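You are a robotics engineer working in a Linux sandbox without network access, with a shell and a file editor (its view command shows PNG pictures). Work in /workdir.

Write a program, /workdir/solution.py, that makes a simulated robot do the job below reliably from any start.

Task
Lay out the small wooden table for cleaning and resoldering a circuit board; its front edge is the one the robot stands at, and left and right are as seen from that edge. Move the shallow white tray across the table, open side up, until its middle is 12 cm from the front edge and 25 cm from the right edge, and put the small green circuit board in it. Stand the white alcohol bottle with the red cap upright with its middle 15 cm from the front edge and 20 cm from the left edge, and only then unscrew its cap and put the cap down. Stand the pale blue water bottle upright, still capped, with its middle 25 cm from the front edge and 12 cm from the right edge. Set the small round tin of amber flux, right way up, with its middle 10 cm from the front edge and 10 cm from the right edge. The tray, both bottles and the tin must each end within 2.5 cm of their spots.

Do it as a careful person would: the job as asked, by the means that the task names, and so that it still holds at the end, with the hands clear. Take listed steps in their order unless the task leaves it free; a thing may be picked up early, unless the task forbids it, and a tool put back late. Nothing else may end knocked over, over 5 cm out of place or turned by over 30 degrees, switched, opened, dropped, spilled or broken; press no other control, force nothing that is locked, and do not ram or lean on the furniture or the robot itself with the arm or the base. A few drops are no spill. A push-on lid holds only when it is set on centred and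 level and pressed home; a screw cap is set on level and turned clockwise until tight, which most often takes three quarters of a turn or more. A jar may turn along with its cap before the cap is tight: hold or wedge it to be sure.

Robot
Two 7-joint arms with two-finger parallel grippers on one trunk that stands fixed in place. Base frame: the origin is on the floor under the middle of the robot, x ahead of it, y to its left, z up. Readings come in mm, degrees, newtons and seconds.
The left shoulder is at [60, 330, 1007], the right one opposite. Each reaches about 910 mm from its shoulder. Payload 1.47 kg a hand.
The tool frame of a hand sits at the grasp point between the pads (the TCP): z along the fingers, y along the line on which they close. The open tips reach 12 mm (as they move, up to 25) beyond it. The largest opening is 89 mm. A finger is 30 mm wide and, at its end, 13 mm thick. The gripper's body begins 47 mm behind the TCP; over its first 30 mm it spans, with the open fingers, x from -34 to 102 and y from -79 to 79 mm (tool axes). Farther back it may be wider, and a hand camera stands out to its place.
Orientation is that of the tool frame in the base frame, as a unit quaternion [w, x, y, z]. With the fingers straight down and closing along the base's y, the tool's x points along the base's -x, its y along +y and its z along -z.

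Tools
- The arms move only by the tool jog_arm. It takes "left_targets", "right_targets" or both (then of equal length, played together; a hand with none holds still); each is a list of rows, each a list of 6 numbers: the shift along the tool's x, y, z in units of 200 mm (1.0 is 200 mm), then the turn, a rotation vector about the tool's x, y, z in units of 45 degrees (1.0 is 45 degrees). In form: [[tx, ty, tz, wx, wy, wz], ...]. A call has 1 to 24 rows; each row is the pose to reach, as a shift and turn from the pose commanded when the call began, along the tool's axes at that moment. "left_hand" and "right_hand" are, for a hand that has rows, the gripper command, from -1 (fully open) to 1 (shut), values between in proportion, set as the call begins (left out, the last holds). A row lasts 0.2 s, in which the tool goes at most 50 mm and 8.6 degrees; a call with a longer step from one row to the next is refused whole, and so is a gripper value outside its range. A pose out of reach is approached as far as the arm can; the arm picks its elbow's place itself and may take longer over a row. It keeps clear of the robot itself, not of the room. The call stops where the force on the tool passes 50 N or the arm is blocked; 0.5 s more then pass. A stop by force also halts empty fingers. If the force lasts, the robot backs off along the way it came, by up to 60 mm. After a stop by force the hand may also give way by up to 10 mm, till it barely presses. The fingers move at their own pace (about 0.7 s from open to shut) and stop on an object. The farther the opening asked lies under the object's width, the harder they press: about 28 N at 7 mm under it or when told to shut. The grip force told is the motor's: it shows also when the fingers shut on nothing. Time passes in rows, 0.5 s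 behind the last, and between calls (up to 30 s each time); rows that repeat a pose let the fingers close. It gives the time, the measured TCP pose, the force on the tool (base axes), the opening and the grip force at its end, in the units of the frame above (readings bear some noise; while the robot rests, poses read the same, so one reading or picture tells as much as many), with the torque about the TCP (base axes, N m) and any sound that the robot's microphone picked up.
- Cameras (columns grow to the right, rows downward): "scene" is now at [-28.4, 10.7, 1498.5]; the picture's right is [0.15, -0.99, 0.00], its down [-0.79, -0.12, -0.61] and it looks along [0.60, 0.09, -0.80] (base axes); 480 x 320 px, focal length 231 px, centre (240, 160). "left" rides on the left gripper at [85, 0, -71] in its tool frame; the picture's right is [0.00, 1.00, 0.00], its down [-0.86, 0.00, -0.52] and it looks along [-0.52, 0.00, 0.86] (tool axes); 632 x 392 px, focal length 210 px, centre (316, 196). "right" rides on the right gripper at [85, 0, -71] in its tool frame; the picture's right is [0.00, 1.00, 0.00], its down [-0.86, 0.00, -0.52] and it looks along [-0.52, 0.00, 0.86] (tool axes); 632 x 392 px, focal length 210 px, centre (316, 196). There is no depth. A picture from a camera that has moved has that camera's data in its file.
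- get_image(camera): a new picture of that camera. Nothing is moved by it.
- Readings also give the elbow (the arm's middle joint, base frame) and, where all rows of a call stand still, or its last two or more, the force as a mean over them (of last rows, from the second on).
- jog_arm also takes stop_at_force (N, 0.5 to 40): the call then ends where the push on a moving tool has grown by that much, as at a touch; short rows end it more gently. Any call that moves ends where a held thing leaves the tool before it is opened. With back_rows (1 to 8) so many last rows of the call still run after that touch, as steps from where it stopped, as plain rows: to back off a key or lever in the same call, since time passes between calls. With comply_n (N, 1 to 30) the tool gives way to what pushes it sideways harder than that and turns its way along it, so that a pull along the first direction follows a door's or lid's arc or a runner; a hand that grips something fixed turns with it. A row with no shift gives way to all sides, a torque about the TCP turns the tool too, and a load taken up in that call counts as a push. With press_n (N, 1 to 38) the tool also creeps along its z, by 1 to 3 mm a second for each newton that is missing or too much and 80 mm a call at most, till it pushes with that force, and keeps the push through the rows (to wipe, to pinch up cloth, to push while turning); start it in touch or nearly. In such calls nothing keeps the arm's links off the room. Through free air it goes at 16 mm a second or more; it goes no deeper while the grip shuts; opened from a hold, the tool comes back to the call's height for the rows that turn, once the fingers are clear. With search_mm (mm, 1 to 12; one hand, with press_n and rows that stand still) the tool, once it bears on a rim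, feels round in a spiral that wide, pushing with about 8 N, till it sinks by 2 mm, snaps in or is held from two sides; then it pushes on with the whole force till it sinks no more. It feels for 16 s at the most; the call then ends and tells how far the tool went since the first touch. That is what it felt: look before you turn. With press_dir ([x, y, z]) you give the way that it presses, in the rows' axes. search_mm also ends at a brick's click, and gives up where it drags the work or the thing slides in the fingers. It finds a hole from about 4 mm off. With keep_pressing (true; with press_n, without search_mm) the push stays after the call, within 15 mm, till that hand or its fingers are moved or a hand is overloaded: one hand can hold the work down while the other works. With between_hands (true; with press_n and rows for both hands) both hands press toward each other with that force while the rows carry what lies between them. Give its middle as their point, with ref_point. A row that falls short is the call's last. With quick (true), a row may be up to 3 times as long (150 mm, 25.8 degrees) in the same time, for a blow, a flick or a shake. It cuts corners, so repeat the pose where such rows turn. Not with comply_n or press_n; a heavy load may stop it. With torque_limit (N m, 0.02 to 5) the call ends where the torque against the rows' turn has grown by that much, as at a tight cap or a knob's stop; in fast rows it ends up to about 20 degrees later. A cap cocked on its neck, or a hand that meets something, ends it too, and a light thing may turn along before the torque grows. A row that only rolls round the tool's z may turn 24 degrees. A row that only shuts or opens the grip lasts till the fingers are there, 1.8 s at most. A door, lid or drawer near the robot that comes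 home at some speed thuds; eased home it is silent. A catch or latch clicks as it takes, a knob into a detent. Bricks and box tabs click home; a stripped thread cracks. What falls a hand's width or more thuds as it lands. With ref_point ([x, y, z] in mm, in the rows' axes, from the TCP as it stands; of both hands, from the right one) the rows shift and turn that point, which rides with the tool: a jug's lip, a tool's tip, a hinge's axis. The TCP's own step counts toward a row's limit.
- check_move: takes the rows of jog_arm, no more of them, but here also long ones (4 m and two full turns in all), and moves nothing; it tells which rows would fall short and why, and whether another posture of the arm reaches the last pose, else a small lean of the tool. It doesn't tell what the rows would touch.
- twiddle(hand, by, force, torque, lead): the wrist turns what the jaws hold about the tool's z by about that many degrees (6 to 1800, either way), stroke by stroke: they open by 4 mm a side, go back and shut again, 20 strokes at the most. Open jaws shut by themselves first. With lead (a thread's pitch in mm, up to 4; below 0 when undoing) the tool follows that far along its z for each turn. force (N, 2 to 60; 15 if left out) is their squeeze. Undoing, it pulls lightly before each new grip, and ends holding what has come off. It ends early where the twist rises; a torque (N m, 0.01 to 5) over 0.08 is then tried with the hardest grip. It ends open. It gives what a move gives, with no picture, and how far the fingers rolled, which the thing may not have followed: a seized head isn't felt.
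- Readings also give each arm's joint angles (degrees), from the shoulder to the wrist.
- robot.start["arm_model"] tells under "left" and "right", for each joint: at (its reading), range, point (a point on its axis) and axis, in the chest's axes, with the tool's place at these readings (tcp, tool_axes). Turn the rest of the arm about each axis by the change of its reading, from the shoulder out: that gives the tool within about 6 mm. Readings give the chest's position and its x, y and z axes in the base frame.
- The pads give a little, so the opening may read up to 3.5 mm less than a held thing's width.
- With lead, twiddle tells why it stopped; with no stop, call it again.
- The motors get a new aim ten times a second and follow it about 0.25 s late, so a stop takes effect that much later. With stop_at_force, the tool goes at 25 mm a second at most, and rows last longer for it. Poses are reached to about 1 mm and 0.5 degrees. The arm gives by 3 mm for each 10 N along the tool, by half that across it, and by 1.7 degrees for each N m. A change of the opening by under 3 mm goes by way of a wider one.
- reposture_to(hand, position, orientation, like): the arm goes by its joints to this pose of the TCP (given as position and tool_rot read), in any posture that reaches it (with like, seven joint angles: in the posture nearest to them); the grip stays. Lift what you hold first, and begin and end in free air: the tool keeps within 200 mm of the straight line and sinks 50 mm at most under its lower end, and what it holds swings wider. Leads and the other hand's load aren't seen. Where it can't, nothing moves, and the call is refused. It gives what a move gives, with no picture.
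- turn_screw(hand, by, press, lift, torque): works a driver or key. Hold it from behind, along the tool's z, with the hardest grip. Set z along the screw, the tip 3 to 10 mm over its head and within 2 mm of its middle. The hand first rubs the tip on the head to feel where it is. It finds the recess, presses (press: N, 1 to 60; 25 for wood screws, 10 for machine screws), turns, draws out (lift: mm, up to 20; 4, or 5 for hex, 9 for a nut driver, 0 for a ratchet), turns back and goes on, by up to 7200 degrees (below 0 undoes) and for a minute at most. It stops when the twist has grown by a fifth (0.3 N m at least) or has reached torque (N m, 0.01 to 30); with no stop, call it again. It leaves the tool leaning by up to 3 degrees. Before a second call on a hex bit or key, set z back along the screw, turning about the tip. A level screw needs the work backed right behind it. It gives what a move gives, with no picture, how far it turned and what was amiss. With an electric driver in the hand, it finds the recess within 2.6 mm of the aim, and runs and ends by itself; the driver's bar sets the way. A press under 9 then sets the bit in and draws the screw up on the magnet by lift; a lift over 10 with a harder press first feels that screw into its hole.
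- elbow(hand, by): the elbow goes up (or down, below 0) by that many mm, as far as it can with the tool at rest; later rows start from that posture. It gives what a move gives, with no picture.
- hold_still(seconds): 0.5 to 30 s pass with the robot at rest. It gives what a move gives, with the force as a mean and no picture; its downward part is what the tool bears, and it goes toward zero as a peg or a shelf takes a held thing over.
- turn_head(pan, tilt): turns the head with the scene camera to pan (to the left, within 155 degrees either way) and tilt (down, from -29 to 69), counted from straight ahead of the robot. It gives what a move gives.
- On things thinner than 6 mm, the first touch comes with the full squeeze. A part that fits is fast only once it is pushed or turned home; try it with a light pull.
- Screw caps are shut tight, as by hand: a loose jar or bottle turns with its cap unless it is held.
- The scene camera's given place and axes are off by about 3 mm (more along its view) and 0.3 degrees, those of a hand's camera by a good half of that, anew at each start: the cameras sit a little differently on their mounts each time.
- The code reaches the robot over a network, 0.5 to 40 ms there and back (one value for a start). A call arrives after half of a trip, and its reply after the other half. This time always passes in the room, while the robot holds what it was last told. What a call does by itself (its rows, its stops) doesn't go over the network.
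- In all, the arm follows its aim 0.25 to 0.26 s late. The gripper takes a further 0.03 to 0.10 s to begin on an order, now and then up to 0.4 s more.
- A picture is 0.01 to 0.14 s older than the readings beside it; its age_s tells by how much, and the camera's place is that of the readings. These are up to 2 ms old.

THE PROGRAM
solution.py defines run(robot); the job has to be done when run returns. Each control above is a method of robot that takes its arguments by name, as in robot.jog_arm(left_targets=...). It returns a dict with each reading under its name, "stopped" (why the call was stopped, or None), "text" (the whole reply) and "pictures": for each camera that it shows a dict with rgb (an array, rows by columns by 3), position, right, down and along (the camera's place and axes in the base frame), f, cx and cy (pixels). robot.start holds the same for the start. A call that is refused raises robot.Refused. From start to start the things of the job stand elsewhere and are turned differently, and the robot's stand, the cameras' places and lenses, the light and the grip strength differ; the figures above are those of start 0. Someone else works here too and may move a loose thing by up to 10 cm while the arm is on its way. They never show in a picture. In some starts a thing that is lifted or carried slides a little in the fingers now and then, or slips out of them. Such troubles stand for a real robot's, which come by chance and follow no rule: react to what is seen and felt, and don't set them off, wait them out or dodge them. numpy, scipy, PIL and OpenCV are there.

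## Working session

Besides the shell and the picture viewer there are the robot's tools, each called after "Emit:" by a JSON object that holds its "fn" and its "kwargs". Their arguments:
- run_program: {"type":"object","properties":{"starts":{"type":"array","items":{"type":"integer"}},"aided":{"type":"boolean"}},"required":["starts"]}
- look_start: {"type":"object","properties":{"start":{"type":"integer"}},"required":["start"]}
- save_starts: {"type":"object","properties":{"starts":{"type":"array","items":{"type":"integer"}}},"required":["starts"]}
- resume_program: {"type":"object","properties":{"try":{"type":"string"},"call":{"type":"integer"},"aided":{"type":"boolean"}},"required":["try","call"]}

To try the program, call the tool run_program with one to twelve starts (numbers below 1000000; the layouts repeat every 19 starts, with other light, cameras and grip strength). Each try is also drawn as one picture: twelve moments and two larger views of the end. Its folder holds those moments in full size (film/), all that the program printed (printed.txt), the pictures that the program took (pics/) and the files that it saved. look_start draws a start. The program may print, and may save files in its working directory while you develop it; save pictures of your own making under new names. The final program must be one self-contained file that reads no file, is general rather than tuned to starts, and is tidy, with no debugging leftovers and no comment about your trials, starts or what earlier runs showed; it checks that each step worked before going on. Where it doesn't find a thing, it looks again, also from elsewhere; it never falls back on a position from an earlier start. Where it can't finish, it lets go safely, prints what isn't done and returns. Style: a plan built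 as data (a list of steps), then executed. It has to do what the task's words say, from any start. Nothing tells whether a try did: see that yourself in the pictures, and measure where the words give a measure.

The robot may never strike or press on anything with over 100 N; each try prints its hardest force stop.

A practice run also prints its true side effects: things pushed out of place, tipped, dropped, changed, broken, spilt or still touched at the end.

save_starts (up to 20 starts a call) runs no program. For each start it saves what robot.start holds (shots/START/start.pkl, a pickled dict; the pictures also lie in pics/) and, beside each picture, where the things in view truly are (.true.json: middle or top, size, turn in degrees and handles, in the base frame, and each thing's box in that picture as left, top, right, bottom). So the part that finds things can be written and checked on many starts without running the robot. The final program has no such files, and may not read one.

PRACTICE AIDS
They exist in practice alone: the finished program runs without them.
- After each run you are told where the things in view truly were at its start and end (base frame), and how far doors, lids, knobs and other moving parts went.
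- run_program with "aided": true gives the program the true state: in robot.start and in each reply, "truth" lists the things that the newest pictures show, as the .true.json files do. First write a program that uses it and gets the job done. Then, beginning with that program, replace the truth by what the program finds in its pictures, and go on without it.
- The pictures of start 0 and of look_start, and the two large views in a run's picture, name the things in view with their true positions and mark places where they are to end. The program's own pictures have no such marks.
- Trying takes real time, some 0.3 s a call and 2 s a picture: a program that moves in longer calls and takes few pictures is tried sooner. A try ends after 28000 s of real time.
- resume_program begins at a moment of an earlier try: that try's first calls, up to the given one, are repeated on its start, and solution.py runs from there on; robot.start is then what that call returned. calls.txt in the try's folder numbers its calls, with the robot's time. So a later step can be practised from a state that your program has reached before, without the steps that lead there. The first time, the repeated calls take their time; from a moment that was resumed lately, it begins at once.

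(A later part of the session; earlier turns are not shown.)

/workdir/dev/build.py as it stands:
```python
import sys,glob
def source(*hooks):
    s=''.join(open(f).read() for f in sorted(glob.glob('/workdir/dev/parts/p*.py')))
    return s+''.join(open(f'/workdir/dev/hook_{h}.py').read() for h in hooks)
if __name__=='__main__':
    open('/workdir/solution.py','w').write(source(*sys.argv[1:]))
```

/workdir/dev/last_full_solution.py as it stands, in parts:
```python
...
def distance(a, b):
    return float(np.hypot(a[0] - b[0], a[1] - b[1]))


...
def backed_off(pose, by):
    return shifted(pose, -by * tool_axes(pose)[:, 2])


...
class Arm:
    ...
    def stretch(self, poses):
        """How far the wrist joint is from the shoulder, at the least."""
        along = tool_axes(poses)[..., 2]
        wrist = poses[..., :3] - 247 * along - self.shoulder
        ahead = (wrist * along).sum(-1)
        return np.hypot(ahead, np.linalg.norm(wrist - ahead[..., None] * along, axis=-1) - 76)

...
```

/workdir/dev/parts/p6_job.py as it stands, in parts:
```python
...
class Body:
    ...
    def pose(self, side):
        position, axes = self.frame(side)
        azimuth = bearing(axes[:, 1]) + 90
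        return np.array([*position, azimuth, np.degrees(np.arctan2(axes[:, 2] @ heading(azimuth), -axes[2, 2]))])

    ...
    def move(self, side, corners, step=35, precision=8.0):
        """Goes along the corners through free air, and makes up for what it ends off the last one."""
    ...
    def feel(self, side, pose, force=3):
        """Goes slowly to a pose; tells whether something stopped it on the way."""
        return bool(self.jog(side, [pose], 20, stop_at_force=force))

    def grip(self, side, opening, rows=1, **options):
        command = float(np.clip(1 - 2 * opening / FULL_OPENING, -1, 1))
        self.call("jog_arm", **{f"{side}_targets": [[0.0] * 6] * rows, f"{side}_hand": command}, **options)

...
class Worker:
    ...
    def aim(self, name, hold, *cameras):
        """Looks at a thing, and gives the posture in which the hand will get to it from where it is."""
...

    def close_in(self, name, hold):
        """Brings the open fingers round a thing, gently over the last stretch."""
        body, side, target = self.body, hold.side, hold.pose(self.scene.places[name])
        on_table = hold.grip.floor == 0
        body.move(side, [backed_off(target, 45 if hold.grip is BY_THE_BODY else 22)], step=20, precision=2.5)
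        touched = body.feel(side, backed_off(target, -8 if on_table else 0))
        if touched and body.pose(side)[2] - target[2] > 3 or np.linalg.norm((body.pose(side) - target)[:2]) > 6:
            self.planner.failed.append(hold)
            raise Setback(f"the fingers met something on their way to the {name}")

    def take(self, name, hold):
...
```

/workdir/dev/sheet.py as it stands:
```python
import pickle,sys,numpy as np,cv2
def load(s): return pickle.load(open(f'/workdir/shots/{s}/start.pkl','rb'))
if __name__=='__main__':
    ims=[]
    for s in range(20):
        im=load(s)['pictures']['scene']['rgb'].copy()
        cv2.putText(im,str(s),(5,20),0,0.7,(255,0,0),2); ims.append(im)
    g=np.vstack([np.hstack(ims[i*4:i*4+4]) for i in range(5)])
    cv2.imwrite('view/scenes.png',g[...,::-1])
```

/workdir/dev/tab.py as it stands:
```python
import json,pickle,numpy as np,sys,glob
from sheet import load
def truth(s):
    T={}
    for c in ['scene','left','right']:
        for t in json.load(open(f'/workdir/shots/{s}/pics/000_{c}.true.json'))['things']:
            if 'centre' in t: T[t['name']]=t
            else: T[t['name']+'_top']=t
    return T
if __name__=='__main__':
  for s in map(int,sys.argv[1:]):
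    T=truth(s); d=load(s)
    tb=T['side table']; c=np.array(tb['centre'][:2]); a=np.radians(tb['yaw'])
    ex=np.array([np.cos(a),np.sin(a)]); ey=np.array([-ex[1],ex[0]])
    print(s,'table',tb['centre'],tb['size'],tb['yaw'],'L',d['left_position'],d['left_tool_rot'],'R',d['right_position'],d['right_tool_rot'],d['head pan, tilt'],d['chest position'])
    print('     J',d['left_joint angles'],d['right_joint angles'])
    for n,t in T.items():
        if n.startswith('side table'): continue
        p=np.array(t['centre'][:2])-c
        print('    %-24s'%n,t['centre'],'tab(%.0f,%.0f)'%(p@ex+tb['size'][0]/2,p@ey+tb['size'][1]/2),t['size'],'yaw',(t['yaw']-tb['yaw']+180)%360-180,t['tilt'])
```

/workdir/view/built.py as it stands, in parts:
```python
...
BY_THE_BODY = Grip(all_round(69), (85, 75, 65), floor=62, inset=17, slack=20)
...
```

```bash
cd /workdir; grep -A75 -m1 "SET_ASIDE" runs/015_start26/printed.txt | cut -c1-190; echo ======;  grep -A24 -m1 "TRANSFER water" runs/015_start27/printed.txt | cut -c1-190
```

```text
SET_ASIDE alcohol bottle [444.5 -95.3] [ 628.7 -149.1] cpu 26.3
TRANSFER alcohol bottle right turn30 w35 lean0 shift0 [220.  200.    0.   44.9] cpu 26.8
    59.7 reposture R [221.  120.9 240.5  74.9  -0.1] J[36, 13, -2, 96, 0, 72, 4] w88.9 g0.1 F[-0.1, -0.7, -0.7] dq=2.1 
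    60.6 jog_arm   R [221.  120.9 240.5  74.9  -0.1] J[36, 13, -2, 96, 0, 72, 4] w66.7 g0.0 F[-0.5, 0.8, -0.4] {'right_hand': -0.51} 
    62.2 jog_arm   R [220.3 119.9 240.4  74.9   0.1] J[36, 12, -2, 96, 1, 71, 3] w66.7 g0.1 F[0.5, 0.6, -0.4]  
    64.1 jog_arm   R [219.3 120.8 203.6  74.9  -0.1] J[36, 14, -2, 100, 0, 66, 4] w66.7 g0.0 F[0.3, -0.5, 0.5]  
    65.5 jog_arm   R [219.6 120.8 180.   74.9  -0.1] J[35, 15, -2, 103, 1, 62, 3] w66.7 g0.1 F[0.2, 0.3, 0.4] {'stop_at_force': 3} 
    66.6 jog_arm   R [219.7 120.8 180.   74.9  -0.1] J[35, 15, -2, 103, 1, 62, 3] w34.8 g27.7 F[-0.1, -1.2, -1.0] {'right_hand': 0.48} 
    68.9 jog_arm   R [219.5 121.  200.5  74.8  -0. ] J[35, 14, -2, 101, 0, 66, 4] w22.9 g0.0 F[0.5, 0.2, -0.4]  stopped in row 3 (right hand): the held thing left the tool; the commanded pos
    70.7 jog_arm   R [219.9 120.6 201.7  74.8  -0. ] J[35, 14, -2, 100, 0, 66, 4] w66.7 g0.1 F[0.9, 0.4, -0.4] {'right_hand': -0.51} 
    71.9 jog_arm   R [218.9 121.6 261.5  74.8  -0. ] J[35, 12, -1, 92, 0, 75, 4] w66.7 g0.0 F[-0.3, -0.2, -0.2]  
put the board in the tray: the right arm was stopped in row 3 (right hand): the held thing left the tool; the commanded pose is now the measured one
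SURVEY {'tray'} cpu 28.7
    73.2 reposture R [286.4 165.6 380.4  73.4  34.9] J[32, -1, -3, 104, 0, 42, 0] w66.7 g0.1 F[-0.9, 0.2, -0.2] dq=3.1 
TRANSFER board right turn90 w60 lean-15 shift0 [390.  119.    3.  179.8] cpu 31.1
    79.0 reposture R [222.6  20.1 229.3 -73.9 -15.1] J[24, -15, 4, 133, 12, 50, 139] w66.7 g0.0 F[0.3, 0.6, 1.0] dq=0.9 
    80.0 jog_arm   R [222.6  20.2 229.4 -73.9 -15.1] J[24, -15, 4, 133, 12, 50, 139] w71.0 g0.1 F[-0.1, -0.8, -0.8] {'right_hand': -0.6} 
    82.6 jog_arm   R [222.4  22.4  82.1 -73.8 -14.9] J[25, 1, 5, 143, 19, 25, 132] w71.0 g0.0 F[-0.6, 0.9, -0.3]  
    84.8 jog_arm   R [219.5  33.   46.  -73.4 -14.9] J[25, 8, 6, 142, 22, 18, 129] w71.0 g0.0 F[-0.2, -0.3, -0.6]  
    86.7 jog_arm   R [217.8  39.7  21.7 -73.9 -14.9] J[26, 13, 7, 141, 24, 14, 128] w71.0 g0.0 F[-0.9, -0.1, 0.4] {'stop_at_force': 3} stopped in row 2 (right hand): the force on the tool ch
    87.8 jog_arm   R [217.9  39.7  21.6 -73.9 -14.9] J[25, 13, 7, 141, 24, 14, 128] w71.1 g0.7 F[0.2, -0.9, 4.8] {'press_n': 4} 
    89.7 jog_arm   R [217.8  40.   24.5 -73.9 -15. ] J[26, 12, 7, 141, 24, 15, 128] w59.2 g4.5 F[0.5, -0.7, 3.4] {'right_hand': -0.28, 'press_n': 4} 
    90.8 jog_arm   R [218.2  36.7  52.1 -73.9 -15. ] J[26, 7, 5, 142, 21, 19, 131] w58.8 g4.0 F[0.1, -0.1, 0.1]  
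    94.6 jog_arm   R [312.3  67.5  54.3  20.8 -14.8] J[10, 28, 10, 105, 6, 58, 39] w55.4 g0.1 F[-0.3, -0.1, 0.7]  stopped in row 17 (right hand): the held thing left the tool; the commanded 
    95.5 jog_arm   R [312.1  67.3  54.2  20.8 -14.8] J[10, 28, 10, 105, 6, 58, 39] w71.1 g0.1 F[-0.9, 0.0, 0.0] {'right_hand': -0.6} 
    97.2 jog_arm   R [326.7  72.2 228.8  20.8 -14.7] J[9, 20, 10, 87, 7, 84, 41] w71.1 g0.1 F[0.6, 0.5, -0.6]  
put the board in the tray: the right arm was stopped in row 17 (right hand): the held thing left the tool; the commanded pose is now the measured one
SURVEY {'tray'} cpu 33.5
    98.8 reposture R [285.4 165.2 379.8  73.2  34.7] J[17, -1, 11, 104, 0, 42, 0] w71.1 g0.0 F[1.0, 0.8, -0.8] dq=11.4 
TRANSFER board right turn90 w60 lean15 shift0 [390.2 118.8   3.  179.8] cpu 35.5
   104.2 reposture R [ 324.5   69.3  229.8 -162.8   14.9] J[12, 18, 6, 89, 9, 84, -137] w71.1 g0.1 F[0.1, -0.4, -0.4] dq=3.7 
   104.9 jog_arm   R [ 324.4   69.3  229.9 -162.8   14.9] J[12, 18, 6, 89, 9, 84, -137] w71.1 g0.0 F[0.1, -0.8, -0.8] {'right_hand': -0.6} 
   107.2 jog_arm   R [ 326.3   70.1   82.  -162.8   15. ] J[14, 26, 4, 102, 10, 63, -140] w71.1 g0.1 F[-1.1, 0.5, -1.2]  
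   109.4 jog_arm   R [ 316.4   67.3   45.5 -163.1   15.1] J[14, 29, 4, 105, 10, 57, -140] w71.1 g0.0 F[-0.4, -0.5, 0.9]  
   111.2 jog_arm   R [ 310.3   64.9   21.8 -163.3   15. ] J[14, 30, 5, 107, 10, 54, -140] w71.1 g0.3 F[-0.7, -0.4, 0.6] {'stop_at_force': 3} stopped in row 2 (right hand): the force on the t
   112.4 jog_arm   R [ 310.2   65.1   21.6 -163.3   15. ] J[14, 30, 5, 107, 10, 54, -140] w71.6 g0.8 F[-1.1, 0.0, 4.7] {'press_n': 4} 
   114.3 jog_arm   R [ 311.9   65.8   24.6 -163.5   14.8] J[14, 30, 5, 107, 10, 54, -140] w58.6 g5.2 F[0.7, 0.1, 3.8] {'right_hand': -0.28, 'press_n': 4} 
   115.4 jog_arm   R [ 310.4   64.3   51.3 -162.9   14.9] J[14, 27, 5, 106, 10, 57, -140] w58.1 g4.2 F[0.6, -0.3, 0.5]  
   116.1 jog_arm   R [ 310.9   65.9   53.9 -162.8   15.2] J[14, 27, 5, 106, 10, 58, -140] w55.9 g0.1 F[0.1, 0.5, 0.0]  
   116.8 jog_arm   R [ 310.9   65.5   54.3 -162.9   15.2] J[14, 27, 5, 106, 10, 58, -140] w59.9 g0.0 F[-0.3, -0.3, 0.4] {'stop_at_force': 3} stopped in row 1 (right hand): the held thing lef
   117.7 jog_arm   R [ 310.8   65.6   54.3 -162.9   15.2] J[14, 27, 5, 106, 10, 58, -140] w71.1 g0.0 F[-0.4, 0.9, 0.3] {'right_hand': -0.6} 
   119.6 jog_arm   R [ 325.4   69.8  229.5 -162.9   15.2] J[11, 19, 6, 89, 9, 84, -136] w71.1 g0.2 F[-0.1, 0.8, -0.3]  
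put the board in the tray: the board slipped out of the fingers
SURVEY {'tray'} cpu 37.7
   123.0 reposture R [285.6 166.  380.6  73.3  34.9] J[25, -1, 4, 104, 0, 42, 0] w71.1 g0.1 F[-0.1, -0.6, 0.4] dq=3.6 
TRANSFER board right turn90 w60 lean15 shift0 [390.7 119.    3.  179.7] cpu 39.4
   128.1 reposture R [ 326.3   69.4  229.3 -163.    14.8] J[13, 18, 4, 89, 9, 84, -137] w71.1 g0.0 F[0.4, 0.0, -0.2] dq=2.0 
   128.8 jog_arm   R [ 326.2   69.6  229.5 -163.    14.8] J[13, 18, 4, 89, 9, 84, -137] w71.1 g0.1 F[-0.3, -0.5, 0.2] {'right_hand': -0.6} 
   131.2 jog_arm   R [ 325.9   65.2   82.3 -160.5   15.4] J[12, 26, 5, 102, 9, 63, -142] w71.2 g0.1 F[-0.2, 0.6, 0.7]  
   133.4 jog_arm   R [ 316.9   63.8   45.3 -160.1   14.8] J[13, 28, 6, 106, 9, 57, -142] w71.2 g0.0 F[-0.4, 1.0, 0.1]  
   135.2 jog_arm   R [ 310.3   60.8   21.6 -160.5   14.9] J[15, 30, 4, 108, 10, 54, -143] w71.2 g0.5 F[0.3, 0.0, -0.1] {'stop_at_force': 3} stopped in row 2 (right hand): the force on the to
   136.4 jog_arm   R [ 310.4   60.7   21.5 -160.4   14.9] J[15, 30, 4, 108, 10, 54, -143] w71.2 g0.7 F[-1.7, 0.5, 4.9] {'press_n': 4} 
   138.3 jog_arm   R [ 311.8   61.    24.4 -160.5   14.6] J[15, 30, 4, 108, 10, 54, -142] w58.7 g4.2 F[-0.2, 0.0, 6.6] {'right_hand': -0.28, 'press_n': 4} 
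   139.5 jog_arm   R [ 310.4   61.    51.9 -160.5   15.3] J[14, 27, 5, 106, 10, 59, -142] w58.7 g3.8 F[0.4, 0.2, 0.0]  
   143.4 jog_arm   R [390.6 125.3  53.3  90.   15.3] J[29, 29, -13, 109, 26, 31, -48] w58.7 g3.6 F[-0.6, -0.1, -0.5]  
   146.2 jog_arm   R [390.7 124.9  28.6  90.   15.3] J[28, 32, -12, 109, 28, 28, -50] w59.2 g4.8 F[-0.4, -0.8, 0.8] {'stop_at_force': 3} stopped in row 2 (right hand): the force on the tool 
   147.1 jog_arm   R [390.8 124.9  28.6  90.   14.9] J[28, 32, -12, 109, 28, 29, -50] w71.6 g0.0 F[-0.6, 0.4, 0.1] {'right_hand': -0.6} 
   149.1 jog_arm   R [390.2 108.8 229.1  90.   15.3] J[30, 13, -17, 102, 14, 53, -38] w71.6 g0.0 F[0.6, -0.2, 0.0]  
TRANSFER alcohol bottle right turn30 w35 lean0 shift0 [200.  150.    0.   44.9] cpu 43.8
   151.9 reposture R [217.  125.4 240.6  74.8   0. ] J[35, 14, -1, 95, 0, 72, 4] w71.6 g0.2 F[0.9, 0.6, 0.2] dq=0.6 
   152.8 jog_arm   R [217.2 125.  240.5  74.8   0. ] J[35, 13, -1, 95, 0, 72, 4] w67.4 g0.1 F[0.0, 0.0, 0.3] {'right_hand': -0.51} 
   154.5 jog_arm   R [217.5 124.9 240.3  74.8   0. ] J[35, 13, -1, 95, 0, 72, 4] w67.4 g0.0 F[-0.3, -0.5, 0.0]  
   156.5 jog_arm   R [217.5 125.  202.7  74.8   0. ] J[35, 14, 0, 99, 0, 66, 4] w67.4 g0.0 F[-0.1, 0.6, 0.2]  
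   157.9 jog_arm   R [218.  124.  180.9  75.2  -0.1] J[34, 15, 0, 102, 0, 63, 4] w67.4 g0.1 F[-0.4, 0.3, -0.3] {'stop_at_force': 3} 
   159.0 jog_arm   R [217.9 124.  180.8  75.2  -0.1] J[34, 15, 0, 102, 0, 63, 4] w34.8 g28.1 F[-0.1, -0.3, 0.1] {'right_hand': 0.48} 
   159.9 jog_arm   R [217.2 124.5 200.5  74.8   0.2] J[34, 14, 0, 100, 0, 65, 4] w34.8 g27.6 F[-0.4, 0.6, -1.5]  
   161.0 jog_arm   R [200.  150.7 201.6  74.7   0.1] J[36, 19, 1, 94, -1, 68, 7] w34.8 g27.5 F[-0.1, -0.6, -1.5]  
   163.3 jog_arm   R [199.6 150.2 180.9  74.7   0.1] J[36, 20, 1, 96, 0, 64, 7] w34.8 g28.2 F[0.9, 0.5, -1.8] {'stop_at_force': 3} stopped in row 2 (right hand): the force on the tool change
   164.2 jog_arm   R [199.6 150.3 181.1  74.7   0.1] J[36, 20, 1, 96, 0, 64, 7] w66.9 g0.1 F[0.2, 1.3, 0.1] {'right_hand': -0.51} 
   165.3 jog_arm   R [199.3 150.5 240.2  74.7   0.1] J[36, 18, 1, 89, 0, 73, 7] w66.9 g0.0 F[0.4, -1.1, -0.3]  
UNSCREW alcohol bottle right turn60 w69 lean85 shift0 left turn255 w35 lean0 shift0 cpu 47.2
   168.8 reposture R [ 88.1 275.5 480.2 110.4  69.8] J[-21, 16, 74, 103, 1, 3, -36] w66.9 g0.1 F[-0.2, 0.3, 0.2] dq=0.6 
   170.6 reposture R [214.   91.4 268.9 104.9  85. ] J[-65, 71, 92, 156, -8, -32, -66] w66.9 g0.1 F[0.3, 1.2, -0.4] dq=3.7 
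   171.5 jog_arm   R [214.8  91.9 268.9 104.9  85. ] J[-65, 71, 92, 156, -8, -32, -66] w88.8 g0.1 F[1.4, 0.2, 0.3] {'right_hand': -1.0} 
   174.6 jog_arm   R [215.8  91.6  83.  104.9  85.1] J[-61, 99, 61, 148, -32, -31, -84] w88.8 g0.2 F[-0.5, -0.5, 1.3]  
   176.2 jog_arm   R [210.9 106.7  81.4 104.8  84.8] J[-57, 99, 62, 146, -31, -33, -84] w88.8 g0.1 F[-0.8, -0.4, 0.5]  
======
TRANSFER water bottle right turn15 w35 lean60 shift0 [520.  250.    0.   44.9] cpu 32.5
   180.5 reposture R [585.7 101.  474.8  64.5  67.9] J[-12, 1, 19, 104, 51, 13, -60] w88.8 g0.1 F[-0.4, 0.7, -0.4] dq=14.1 
   183.4 reposture R [507.7 274.4 230.5  59.7  60.2] J[28, 34, -10, 98, 7, -12, 0] w88.8 g0.2 F[-0.1, 0.8, 0.7] dq=11.9 
   185.3 jog_arm   R [506.8 274.6 229.5  59.7  60.2] J[28, 34, -10, 98, 8, -12, 0] w67.0 g0.1 F[0.0, 0.6, 0.9] {'right_hand': -0.51} 
   187.0 jog_arm   R [505.6 275.5 211.9  60.2  59.9] J[26, 36, -8, 98, 7, -14, 0] w67.0 g0.0 F[-0.8, 0.2, 0.1]  
   189.1 jog_arm   R [520.5 301.9 190.5  59.7  59.9] J[26, 44, -8, 89, 7, -12, 1] w67.0 g0.1 F[0.9, 0.0, 0.0]  
   190.5 jog_arm   R [531.3 318.9 180.2  59.6  59.8] J[25, 48, -8, 82, 7, -10, 1] w67.0 g0.1 F[-0.5, 0.7, 0.3] {'stop_at_force': 3} 
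   191.7 jog_arm   R [531.3 318.9 180.6  59.7  59.9] J[26, 48, -8, 82, 7, -10, 1] w35.0 g27.6 F[0.4, 0.3, 0.6] {'right_hand': 0.48} 
   192.7 jog_arm   R [533.  320.  199.4  60.1  60.1] J[25, 47, -8, 82, 7, -8, 0] w35.0 g28.1 F[0.4, -0.5, -3.8]  
   194.8 jog_arm   R [513.2 242.4 202.   60.   60.2] J[21, 33, -4, 106, 5, -19, -1] w23.0 g0.0 F[-0.8, -0.5, 0.2]  stopped in row 6 (right hand): the held thing left the tool; the commanded 
   195.9 jog_arm   R [513.6 242.  202.2  60.   60.2] J[21, 33, -4, 106, 5, -19, -1] w67.4 g0.2 F[0.3, 0.3, 0.4] {'right_hand': -0.51} 
   197.1 jog_arm   R [486.6 195.4 231.1  60.   60.3] J[23, 21, -5, 119, 6, -20, -2] w67.4 g0.0 F[-0.6, 0.0, 0.5]  
set the water bottle on its spot: the right arm was stopped in row 6 (right hand): the held thing left the tool; the commanded pose is now the measured one
SURVEY {'tray'} cpu 34.9
   199.1 reposture R [296.1 176.4 380.   77.4  35.2] J[31, -2, 1, 105, 0, 42, 0] w67.4 g0.0 F[0.2, 0.2, 0.2] dq=1.0 
TRANSFER water bottle right turn15 w35 lean45 shift0 [520.  250.    0.   44.9] cpu 36.6
   202.3 reposture R [517.2 253.9 231.3  60.   44.8] J[20, 30, -3, 93, -2, 12, 5] w67.4 g0.1 F[0.4, 0.0, 0.0] dq=0.6 
   203.0 jog_arm   R [516.9 254.  231.6  59.8  44.9] J[20, 30, -3, 93, -2, 12, 5] w67.4 g0.0 F[-0.4, -0.3, -0.2] {'right_hand': -0.51} 
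   204.9 jog_arm   R [514.9 252.9 225.5  59.8  45. ] J[19, 30, -2, 94, -2, 11, 5] w67.4 g0.1 F[-0.4, 0.3, -0.8]  
   206.9 jog_arm   R [530.3 275.7 200.1  59.8  45. ] J[19, 38, -3, 86, -2, 11, 4] w67.4 g0.1 F[-0.8, -0.3, 0.4]  
   208.4 jog_arm   R [536.1 290.8 183.1  59.9  45. ] J[19, 42, -2, 81, -2, 11, 4] w67.4 g0.0 F[-0.5, -1.2, 0.4] {'stop_at_force': 3} 
   209.5 jog_arm   R [536.5 290.9 182.5  59.9  45. ] J[19, 42, -2, 81, -2, 11, 4] w34.4 g28.1 F[-0.4, 0.1, -0.8] {'right_hand': 0.48} 
   210.7 jog_arm   R [537.1 290.7 202.3  59.8  44.9] J[19, 41, -2, 80, -2, 14, 4] w34.4 g27.3 F[-0.1, 0.5, -5.0]  
   212.0 jog_arm   R [515.6 242.5 202.9  59.9  45. ] J[19, 30, -2, 98, -2, 7, 4] w34.4 g27.4 F[0.6, -0.3, -4.8]  
   214.5 jog_arm   R [515.5 242.2 182.9  59.9  45.3] J[19, 32, -3, 98, -2, 4, 5] w34.4 g27.9 F[0.4, 0.7, -1.9] {'stop_at_force': 3} stopped in row 2 (right hand): the force on the tool chang
```

```bash
cd /workdir; python3 - <<'E'
p='dev/parts/p6_job.py'; s=open(p).read()
old=s[s.index('    def close_in('):s.index('        if touched and body.pose(side)[2]')]
new='''    def close_in(self, name, hold):
        """Brings the open fingers round a thing, after a last look and gently over the last stretch."""
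        body, side, gap = self.body, hold.side, 45 if hold.grip is BY_THE_BODY else 22
        body.move(side, [backed_off(hold.pose(self.scene.places[name]), gap)], step=20)
        self.aim(name, hold, "scene", side)
        target = hold.pose(self.scene.places[name])
        if distance(body.pose(side), backed_off(target, gap)) > 2.5:
            body.move(side, [backed_off(target, gap)], step=20, precision=2.5)
        touched = body.feel(side, backed_off(target, -8 if hold.grip.floor == 0 else 0))
'''
s=s.replace(old,new)
open(p,'w').write(s)
E
export OMP_NUM_THREADS=1 OPENBLAS_NUM_THREADS=1; timeout 550 python3 dev/mock.py 0 5 13 15 2>&1 | tail -12; python3 dev/build.py trace
```

```text
    UNSCREW alcohol bottle right turn90 w69 lean85 shift0 left turn255 w35 lean0 shift0 cpu 41.9
    TRANSFER water bottle right turn30 w35 lean30 shift0 [520. 250.   0.  45.] cpu 42.9
    TRANSFER tin right turn75 w50 lean0 shift0 [540. 100.   0.  45.] cpu 44.9
    the table is laid out
== start 15 sim 163 s, cpu 28 s, repostures 17
    TRANSFER tray right turn0 w75 lean0 shift0 [390. 120.   0.  90.] cpu 57.8
    TRANSFER board right turn270 w60 lean-15 shift0 [389.8 120.    3.    0. ] cpu 64.0
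    TRANSFER alcohol bottle right turn15 w35 lean0 shift0 [200. 150.   0.  90.] cpu 65.5
    UNSCREW alcohol bottle left turn270 w69 lean85 shift0 right turn300 w35 lean0 shift0 cpu 66.3
    TRANSFER water bottle right turn315 w35 lean30 shift0 [520. 250.   0.  90.] cpu 67.8
    TRANSFER tin right turn15 w50 lean0 shift0 [540. 100.   0.  90.] cpu 72.5
    the table is laid out
```

Emit:
{"fn": "run_program", "kwargs": {"starts": [39,40,41,42,43,44,50,51,53,54,56,57], "aided": true}}

```text
start 39: the program ran to its end; ended at 267 s after 178 calls; force stops 0; side effects: none; picture: runs/029_start39/film.png
truly, at the start (base frame, mm): parts tray middle [689.0, 116.0, 768.0], turned -45.0 degrees; side table top [665.0, -212.0, 760.0], turned -45.0 degrees; bare logic board middle [503.0, -119.0, 761.0], turned 28.0 degrees; alcohol bottle middle [521.0, 72.0, 846.0], turned 113.0 degrees; side table middle [693.0, 14.0, 380.0], turned -45.0 degrees; distilled water bottle middle [865.0, -190.0, 846.0], turned -21.0 degrees; flux tin middle [326.0, 21.0, 767.0], turned -83.0 degrees; lid middle [521.0, 72.0, 927.0], turned 113.0 degrees
truly, at the end (base frame, mm): parts tray middle [628.0, -149.0, 768.0], turned -45.0 degrees; side table top [665.0, -212.0, 760.0], turned -45.0 degrees; bare logic board middle [629.0, -147.0, 765.0], turned 135.0 degrees; alcohol bottle middle [510.0, 8.0, 846.0], turned 113.0 degrees; side table middle [693.0, 14.0, 380.0], turned -45.0 degrees; distilled water bottle middle [812.0, -153.0, 846.0], turned -7.0 degrees; flux tin middle [719.0, -268.0, 767.0], turned -69.0 degrees
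the table is laid out

start 40: the program ran to its end; ended at 281 s after 177 calls; force stops 0; side effects: none; picture: runs/029_start40/film.png
truly, at the start (base frame, mm): parts tray middle [500.0, 52.0, 768.0], turned -45.0 degrees; side table top [629.0, -177.0, 760.0], turned -45.0 degrees; bare logic board middle [417.0, -50.0, 761.0], turned -32.0 degrees; alcohol bottle middle [473.0, 224.0, 846.0], turned 178.0 degrees; side table middle [658.0, 50.0, 380.0], turned -45.0 degrees; distilled water bottle middle [639.0, 186.0, 846.0], turned -38.0 degrees; flux tin middle [379.0, 93.0, 767.0], turned 61.0 degrees; lid middle [473.0, 224.0, 927.0], turned 178.0 degrees; lid middle [639.0, 186.0, 927.0], turned -38.0 degrees
truly, at the end (base frame, mm): parts tray middle [595.0, -111.0, 768.0], turned -45.0 degrees; side table top [629.0, -177.0, 760.0], turned -45.0 degrees; bare logic board middle [598.0, -114.0, 765.0], turned -45.0 degrees; alcohol bottle middle [476.0, 49.0, 846.0], turned 162.0 degrees; side table middle [658.0, 50.0, 380.0], turned -45.0 degrees; distilled water bottle middle [777.0, -112.0, 846.0], turned -68.0 degrees; flux tin middle [687.0, -234.0, 767.0], turned 50.0 degrees
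the table is laid out

start 41: the program ran to its end; ended at 258 s after 172 calls; force stops 0; side effects: none; picture: runs/029_start41/film.png
truly, at the start (base frame, mm): parts tray middle [506.0, 92.0, 768.0], turned -45.0 degrees; side table top [665.0, -141.0, 760.0], turned -45.0 degrees; bare logic board middle [421.0, 30.0, 761.0], turned 137.0 degrees; alcohol bottle middle [469.0, 211.0, 846.0], turned -133.0 degrees; side table middle [693.0, 85.0, 380.0], turned -45.0 degrees; distilled water bottle middle [776.0, -43.0, 846.0], turned -130.0 degrees; flux tin middle [375.0, 132.0, 767.0], turned -70.0 degrees; lid middle [469.0, 211.0, 927.0], turned -133.0 degrees
truly, at the end (base frame, mm): parts tray middle [627.0, -80.0, 768.0], turned -45.0 degrees; side table top [665.0, -141.0, 760.0], turned -45.0 degrees; bare logic board middle [630.0, -82.0, 765.0], turned 135.0 degrees; alcohol bottle middle [516.0, 78.0, 846.0], turned -149.0 degrees; side table middle [693.0, 85.0, 380.0], turned -45.0 degrees; distilled water bottle middle [812.0, -80.0, 846.0], turned -130.0 degrees; flux tin middle [720.0, -201.0, 767.0], turned -118.0 degrees
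the table is laid out

start 42: the program ran to its end; ended at 276 s after 180 calls; force stops 0; side effects: none; picture: runs/029_start42/film.png
truly, at the start (base frame, mm): parts tray middle [656.0, 70.0, 768.0], turned -45.0 degrees; side table top [665.0, -212.0, 760.0], turned -45.0 degrees; bare logic board middle [490.0, -91.0, 761.0], turned 39.0 degrees; alcohol bottle middle [515.0, 164.0, 846.0], turned 87.0 degrees; side table middle [693.0, 14.0, 380.0], turned -45.0 degrees; distilled water bottle middle [902.0, -118.0, 846.0], turned -24.0 degrees; flux tin middle [416.0, 66.0, 767.0], turned 56.0 degrees; lid middle [515.0, 164.0, 927.0], turned 87.0 degrees
truly, at the end (base frame, mm): parts tray middle [622.0, -145.0, 768.0], turned -45.0 degrees; side table top [665.0, -212.0, 760.0], turned -45.0 degrees; bare logic board middle [624.0, -144.0, 765.0], turned 134.0 degrees; alcohol bottle middle [511.0, 11.0, 846.0], turned 73.0 degrees; side table middle [693.0, 14.0, 380.0], turned -45.0 degrees; distilled water bottle middle [807.0, -144.0, 846.0], turned -24.0 degrees; flux tin middle [715.0, -268.0, 767.0], turned 26.0 degrees
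the table is laid out

start 43: the program ran to its end; ended at 257 s after 174 calls; force stops 0; side effects: none; picture: runs/029_start43/film.png
truly, at the start (base frame, mm): parts tray middle [520.0, 11.0, 768.0], turned -45.0 degrees; side table top [629.0, -177.0, 760.0], turned -45.0 degrees; bare logic board middle [482.0, -80.0, 761.0], turned -158.0 degrees; alcohol bottle middle [562.0, 229.0, 846.0], turned -161.0 degrees; side table middle [658.0, 50.0, 380.0], turned -45.0 degrees; distilled water bottle middle [749.0, 70.0, 846.0], turned -44.0 degrees; flux tin middle [425.0, 196.0, 767.0], turned 49.0 degrees; lid middle [562.0, 229.0, 927.0], turned -161.0 degrees; lid middle [749.0, 70.0, 927.0], turned -44.0 degrees
truly, at the end (base frame, mm): parts tray middle [596.0, -113.0, 768.0], turned -45.0 degrees; side table top [629.0, -177.0, 760.0], turned -45.0 degrees; bare logic board middle [593.0, -113.0, 765.0], turned 133.0 degrees; alcohol bottle middle [485.0, 40.0, 846.0], turned -176.0 degrees; side table middle [658.0, 50.0, 380.0], turned -45.0 degrees; distilled water bottle middle [776.0, -106.0, 846.0], turned -59.0 degrees; flux tin middle [687.0, -233.0, 767.0], turned 4.0 degrees
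the table is laid out

start 44: the program ran to its end; ended at 249 s after 173 calls; force stops 0; side effects: none; picture: runs/029_start44/film.png
truly, at the start (base frame, mm): parts tray middle [490.0, -13.0, 768.0], turned -45.0 degrees; side table top [629.0, -177.0, 760.0], turned -45.0 degrees; bare logic board middle [468.0, -86.0, 761.0], turned -45.0 degrees; alcohol bottle middle [424.0, 107.0, 846.0], turned -10.0 degrees; side table middle [658.0, 50.0, 380.0], turned -45.0 degrees; distilled water bottle middle [805.0, -85.0, 846.0], turned -147.0 degrees; flux tin middle [347.0, 49.0, 767.0], turned -131.0 degrees; lid middle [424.0, 107.0, 927.0], turned -10.0 degrees
truly, at the end (base frame, mm): parts tray middle [592.0, -112.0, 768.0], turned -45.0 degrees; side table top [629.0, -177.0, 760.0], turned -45.0 degrees; bare logic board middle [592.0, -115.0, 765.0], turned -45.0 degrees; alcohol bottle middle [477.0, 45.0, 846.0], turned -10.0 degrees; side table middle [658.0, 50.0, 380.0], turned -45.0 degrees; distilled water bottle middle [775.0, -116.0, 846.0], turned -147.0 degrees; flux tin middle [684.0, -231.0, 767.0], turned -160.0 degrees
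the table is laid out

start 50: the program ran to its end; ended at 267 s after 177 calls; force stops 0; side effects: none; picture: runs/029_start50/film.png
truly, at the start (base frame, mm): parts tray middle [580.0, 91.0, 768.0], turned -45.0 degrees; side table top [629.0, -177.0, 760.0], turned -45.0 degrees; bare logic board middle [497.0, 39.0, 761.0], turned 50.0 degrees; alcohol bottle middle [437.0, 215.0, 846.0], turned 148.0 degrees; side table middle [658.0, 50.0, 380.0], turned -45.0 degrees; distilled water bottle middle [656.0, 180.0, 846.0], turned -77.0 degrees; flux tin middle [341.0, 92.0, 767.0], turned 115.0 degrees; lid middle [437.0, 215.0, 927.0], turned 148.0 degrees; lid middle [656.0, 180.0, 927.0], turned -77.0 degrees
truly, at the end (base frame, mm): parts tray middle [594.0, -112.0, 768.0], turned 136.0 degrees; side table top [629.0, -177.0, 760.0], turned -45.0 degrees; bare logic board middle [593.0, -114.0, 765.0], turned 135.0 degrees; alcohol bottle middle [479.0, 45.0, 846.0], turned 133.0 degrees; side table middle [658.0, 50.0, 380.0], turned -45.0 degrees; distilled water bottle middle [778.0, -114.0, 846.0], turned -106.0 degrees; flux tin middle [685.0, -230.0, 767.0], turned 89.0 degrees
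the table is laid out

start 51: the program ran to its end; ended at 286 s after 191 calls; force stops 0; side effects: none; picture: runs/029_start51/film.png
truly, at the start (base frame, mm): parts tray middle [684.0, 207.0, 768.0], turned -45.0 degrees; side table top [629.0, -177.0, 760.0], turned -45.0 degrees; bare logic board middle [556.0, 66.0, 761.0], turned 8.0 degrees; alcohol bottle middle [449.0, 238.0, 846.0], turned -102.0 degrees; side table middle [658.0, 50.0, 380.0], turned -45.0 degrees; distilled water bottle middle [722.0, 9.0, 846.0], turned -105.0 degrees; flux tin middle [375.0, 139.0, 767.0], turned -18.0 degrees; lid middle [449.0, 238.0, 927.0], turned -102.0 degrees; lid middle [722.0, 9.0, 927.0], turned -105.0 degrees
truly, at the end (base frame, mm): parts tray middle [590.0, -111.0, 768.0], turned -45.0 degrees; side table top [629.0, -177.0, 760.0], turned -45.0 degrees; bare logic board middle [589.0, -115.0, 765.0], turned -46.0 degrees; alcohol bottle middle [480.0, 49.0, 846.0], turned -116.0 degrees; side table middle [658.0, 50.0, 380.0], turned -45.0 degrees; distilled water bottle middle [778.0, -113.0, 846.0], turned -120.0 degrees; flux tin middle [682.0, -230.0, 767.0], turned -78.0 degrees
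unscrew the cap of the alcohol bottle and put it down: there is no room to take the alcohol bottle
the table is laid out

start 53: the program ran to its end; ended at 284 s after 174 calls; force stops 0; side effects: none; picture: runs/029_start53/film.png
truly, at the start (base frame, mm): parts tray middle [623.0, -385.0, 768.0], turned -90.0 degrees; side table top [320.0, -570.0, 760.0], turned -90.0 degrees; bare logic board middle [306.0, -394.0, 761.0], turned 12.0 degrees; alcohol bottle middle [529.0, -258.0, 846.0], turned -167.0 degrees; side table middle [500.0, -430.0, 380.0], turned -90.0 degrees; distilled water bottle middle [593.0, -708.0, 846.0], turned 22.0 degrees; flux tin middle [517.0, -176.0, 767.0], turned -100.0 degrees; lid middle [529.0, -258.0, 927.0], turned -167.0 degrees; lid middle [593.0, -708.0, 927.0], turned 22.0 degrees
truly, at the end (base frame, mm): parts tray middle [341.0, -498.0, 768.0], turned -90.0 degrees; side table top [320.0, -570.0, 760.0], turned -90.0 degrees; bare logic board middle [339.0, -498.0, 765.0], turned 90.0 degrees; alcohol bottle middle [367.0, -306.0, 846.0], turned 177.0 degrees; side table middle [500.0, -430.0, 380.0], turned -90.0 degrees; distilled water bottle middle [468.0, -625.0, 846.0], turned 22.0 degrees; flux tin middle [322.0, -650.0, 767.0], turned -158.0 degrees; lid middle [468.0, -625.0, 927.0], turned 22.0 degrees
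the table is laid out

start 54: the program ran to its end; ended at 264 s after 172 calls; force stops 0; side effects: none; picture: runs/029_start54/film.png
truly, at the start (base frame, mm): parts tray middle [574.0, 123.0, 768.0], turned -45.0 degrees; side table top [629.0, -177.0, 760.0], turned -45.0 degrees; bare logic board middle [486.0, 69.0, 761.0], turned 25.0 degrees; alcohol bottle middle [442.0, 180.0, 846.0], turned 155.0 degrees; side table middle [658.0, 50.0, 380.0], turned -45.0 degrees; distilled water bottle middle [696.0, -20.0, 846.0], turned 29.0 degrees; flux tin middle [362.0, 35.0, 767.0], turned -140.0 degrees; lid middle [442.0, 180.0, 927.0], turned 155.0 degrees; lid middle [696.0, -20.0, 927.0], turned 29.0 degrees
truly, at the end (base frame, mm): parts tray middle [592.0, -111.0, 768.0], turned -45.0 degrees; side table top [629.0, -177.0, 760.0], turned -45.0 degrees; bare logic board middle [594.0, -112.0, 765.0], turned -45.0 degrees; alcohol bottle middle [474.0, 46.0, 846.0], turned 140.0 degrees; side table middle [658.0, 50.0, 380.0], turned -45.0 degrees; distilled water bottle middle [776.0, -110.0, 846.0], turned 14.0 degrees; flux tin middle [684.0, -232.0, 767.0], turned 176.0 degrees
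the table is laid out

start 56: the program ran to its end; ended at 318 s after 211 calls; force stops 0; side effects: none; picture: runs/029_start56/film.png
truly, at the start (base frame, mm): parts tray middle [684.0, 193.0, 768.0], turned -45.0 degrees; side table top [665.0, -141.0, 760.0], turned -45.0 degrees; bare logic board middle [605.0, 108.0, 761.0], turned -43.0 degrees; alcohol bottle middle [507.0, 168.0, 846.0], turned 22.0 degrees; side table middle [693.0, 85.0, 380.0], turned -45.0 degrees; distilled water bottle middle [846.0, 18.0, 846.0], turned 180.0 degrees; flux tin middle [312.0, 107.0, 767.0], turned 92.0 degrees; lid middle [507.0, 168.0, 927.0], turned 22.0 degrees
truly, at the end (base frame, mm): parts tray middle [624.0, -79.0, 768.0], turned -45.0 degrees; side table top [665.0, -141.0, 760.0], turned -45.0 degrees; bare logic board middle [625.0, -81.0, 765.0], turned 45.0 degrees; alcohol bottle middle [509.0, 76.0, 846.0], turned 8.0 degrees; side table middle [693.0, 85.0, 380.0], turned -45.0 degrees; distilled water bottle middle [810.0, -79.0, 846.0], turned 165.0 degrees; flux tin middle [719.0, -198.0, 767.0], turned 47.0 degrees
put the board in the tray: there is no room to take the board
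put the board in the tray: the fingers did not get the board
the table is laid out

start 57: the program ran to its end; ended at 279 s after 196 calls; force stops 0; side effects: none; picture: runs/029_start57/film.png
truly, at the start (base frame, mm): parts tray middle [551.0, 25.0, 768.0], turned -45.0 degrees; side table top [629.0, -177.0, 760.0], turned -45.0 degrees; bare logic board middle [466.0, -37.0, 761.0], turned -132.0 degrees; alcohol bottle middle [424.0, 212.0, 846.0], turned -45.0 degrees; side table middle [658.0, 49.0, 380.0], turned -45.0 degrees; distilled water bottle middle [819.0, -31.0, 846.0], turned 63.0 degrees; flux tin middle [407.0, -4.0, 767.0], turned 176.0 degrees; lid middle [424.0, 212.0, 927.0], turned -45.0 degrees
truly, at the end (base frame, mm): parts tray middle [593.0, -112.0, 768.0], turned -45.0 degrees; side table top [629.0, -177.0, 760.0], turned -45.0 degrees; bare logic board middle [594.0, -116.0, 765.0], turned -45.0 degrees; alcohol bottle middle [482.0, 46.0, 846.0], turned -51.0 degrees; side table middle [658.0, 49.0, 380.0], turned -45.0 degrees; distilled water bottle middle [774.0, -117.0, 846.0], turned 63.0 degrees; flux tin middle [686.0, -233.0, 767.0], turned 161.0 degrees
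set the alcohol bottle on its spot: the left arm was stopped in row 3 (left hand): the held thing left the tool; the commanded pose is now the measured one
the table is laid out
```

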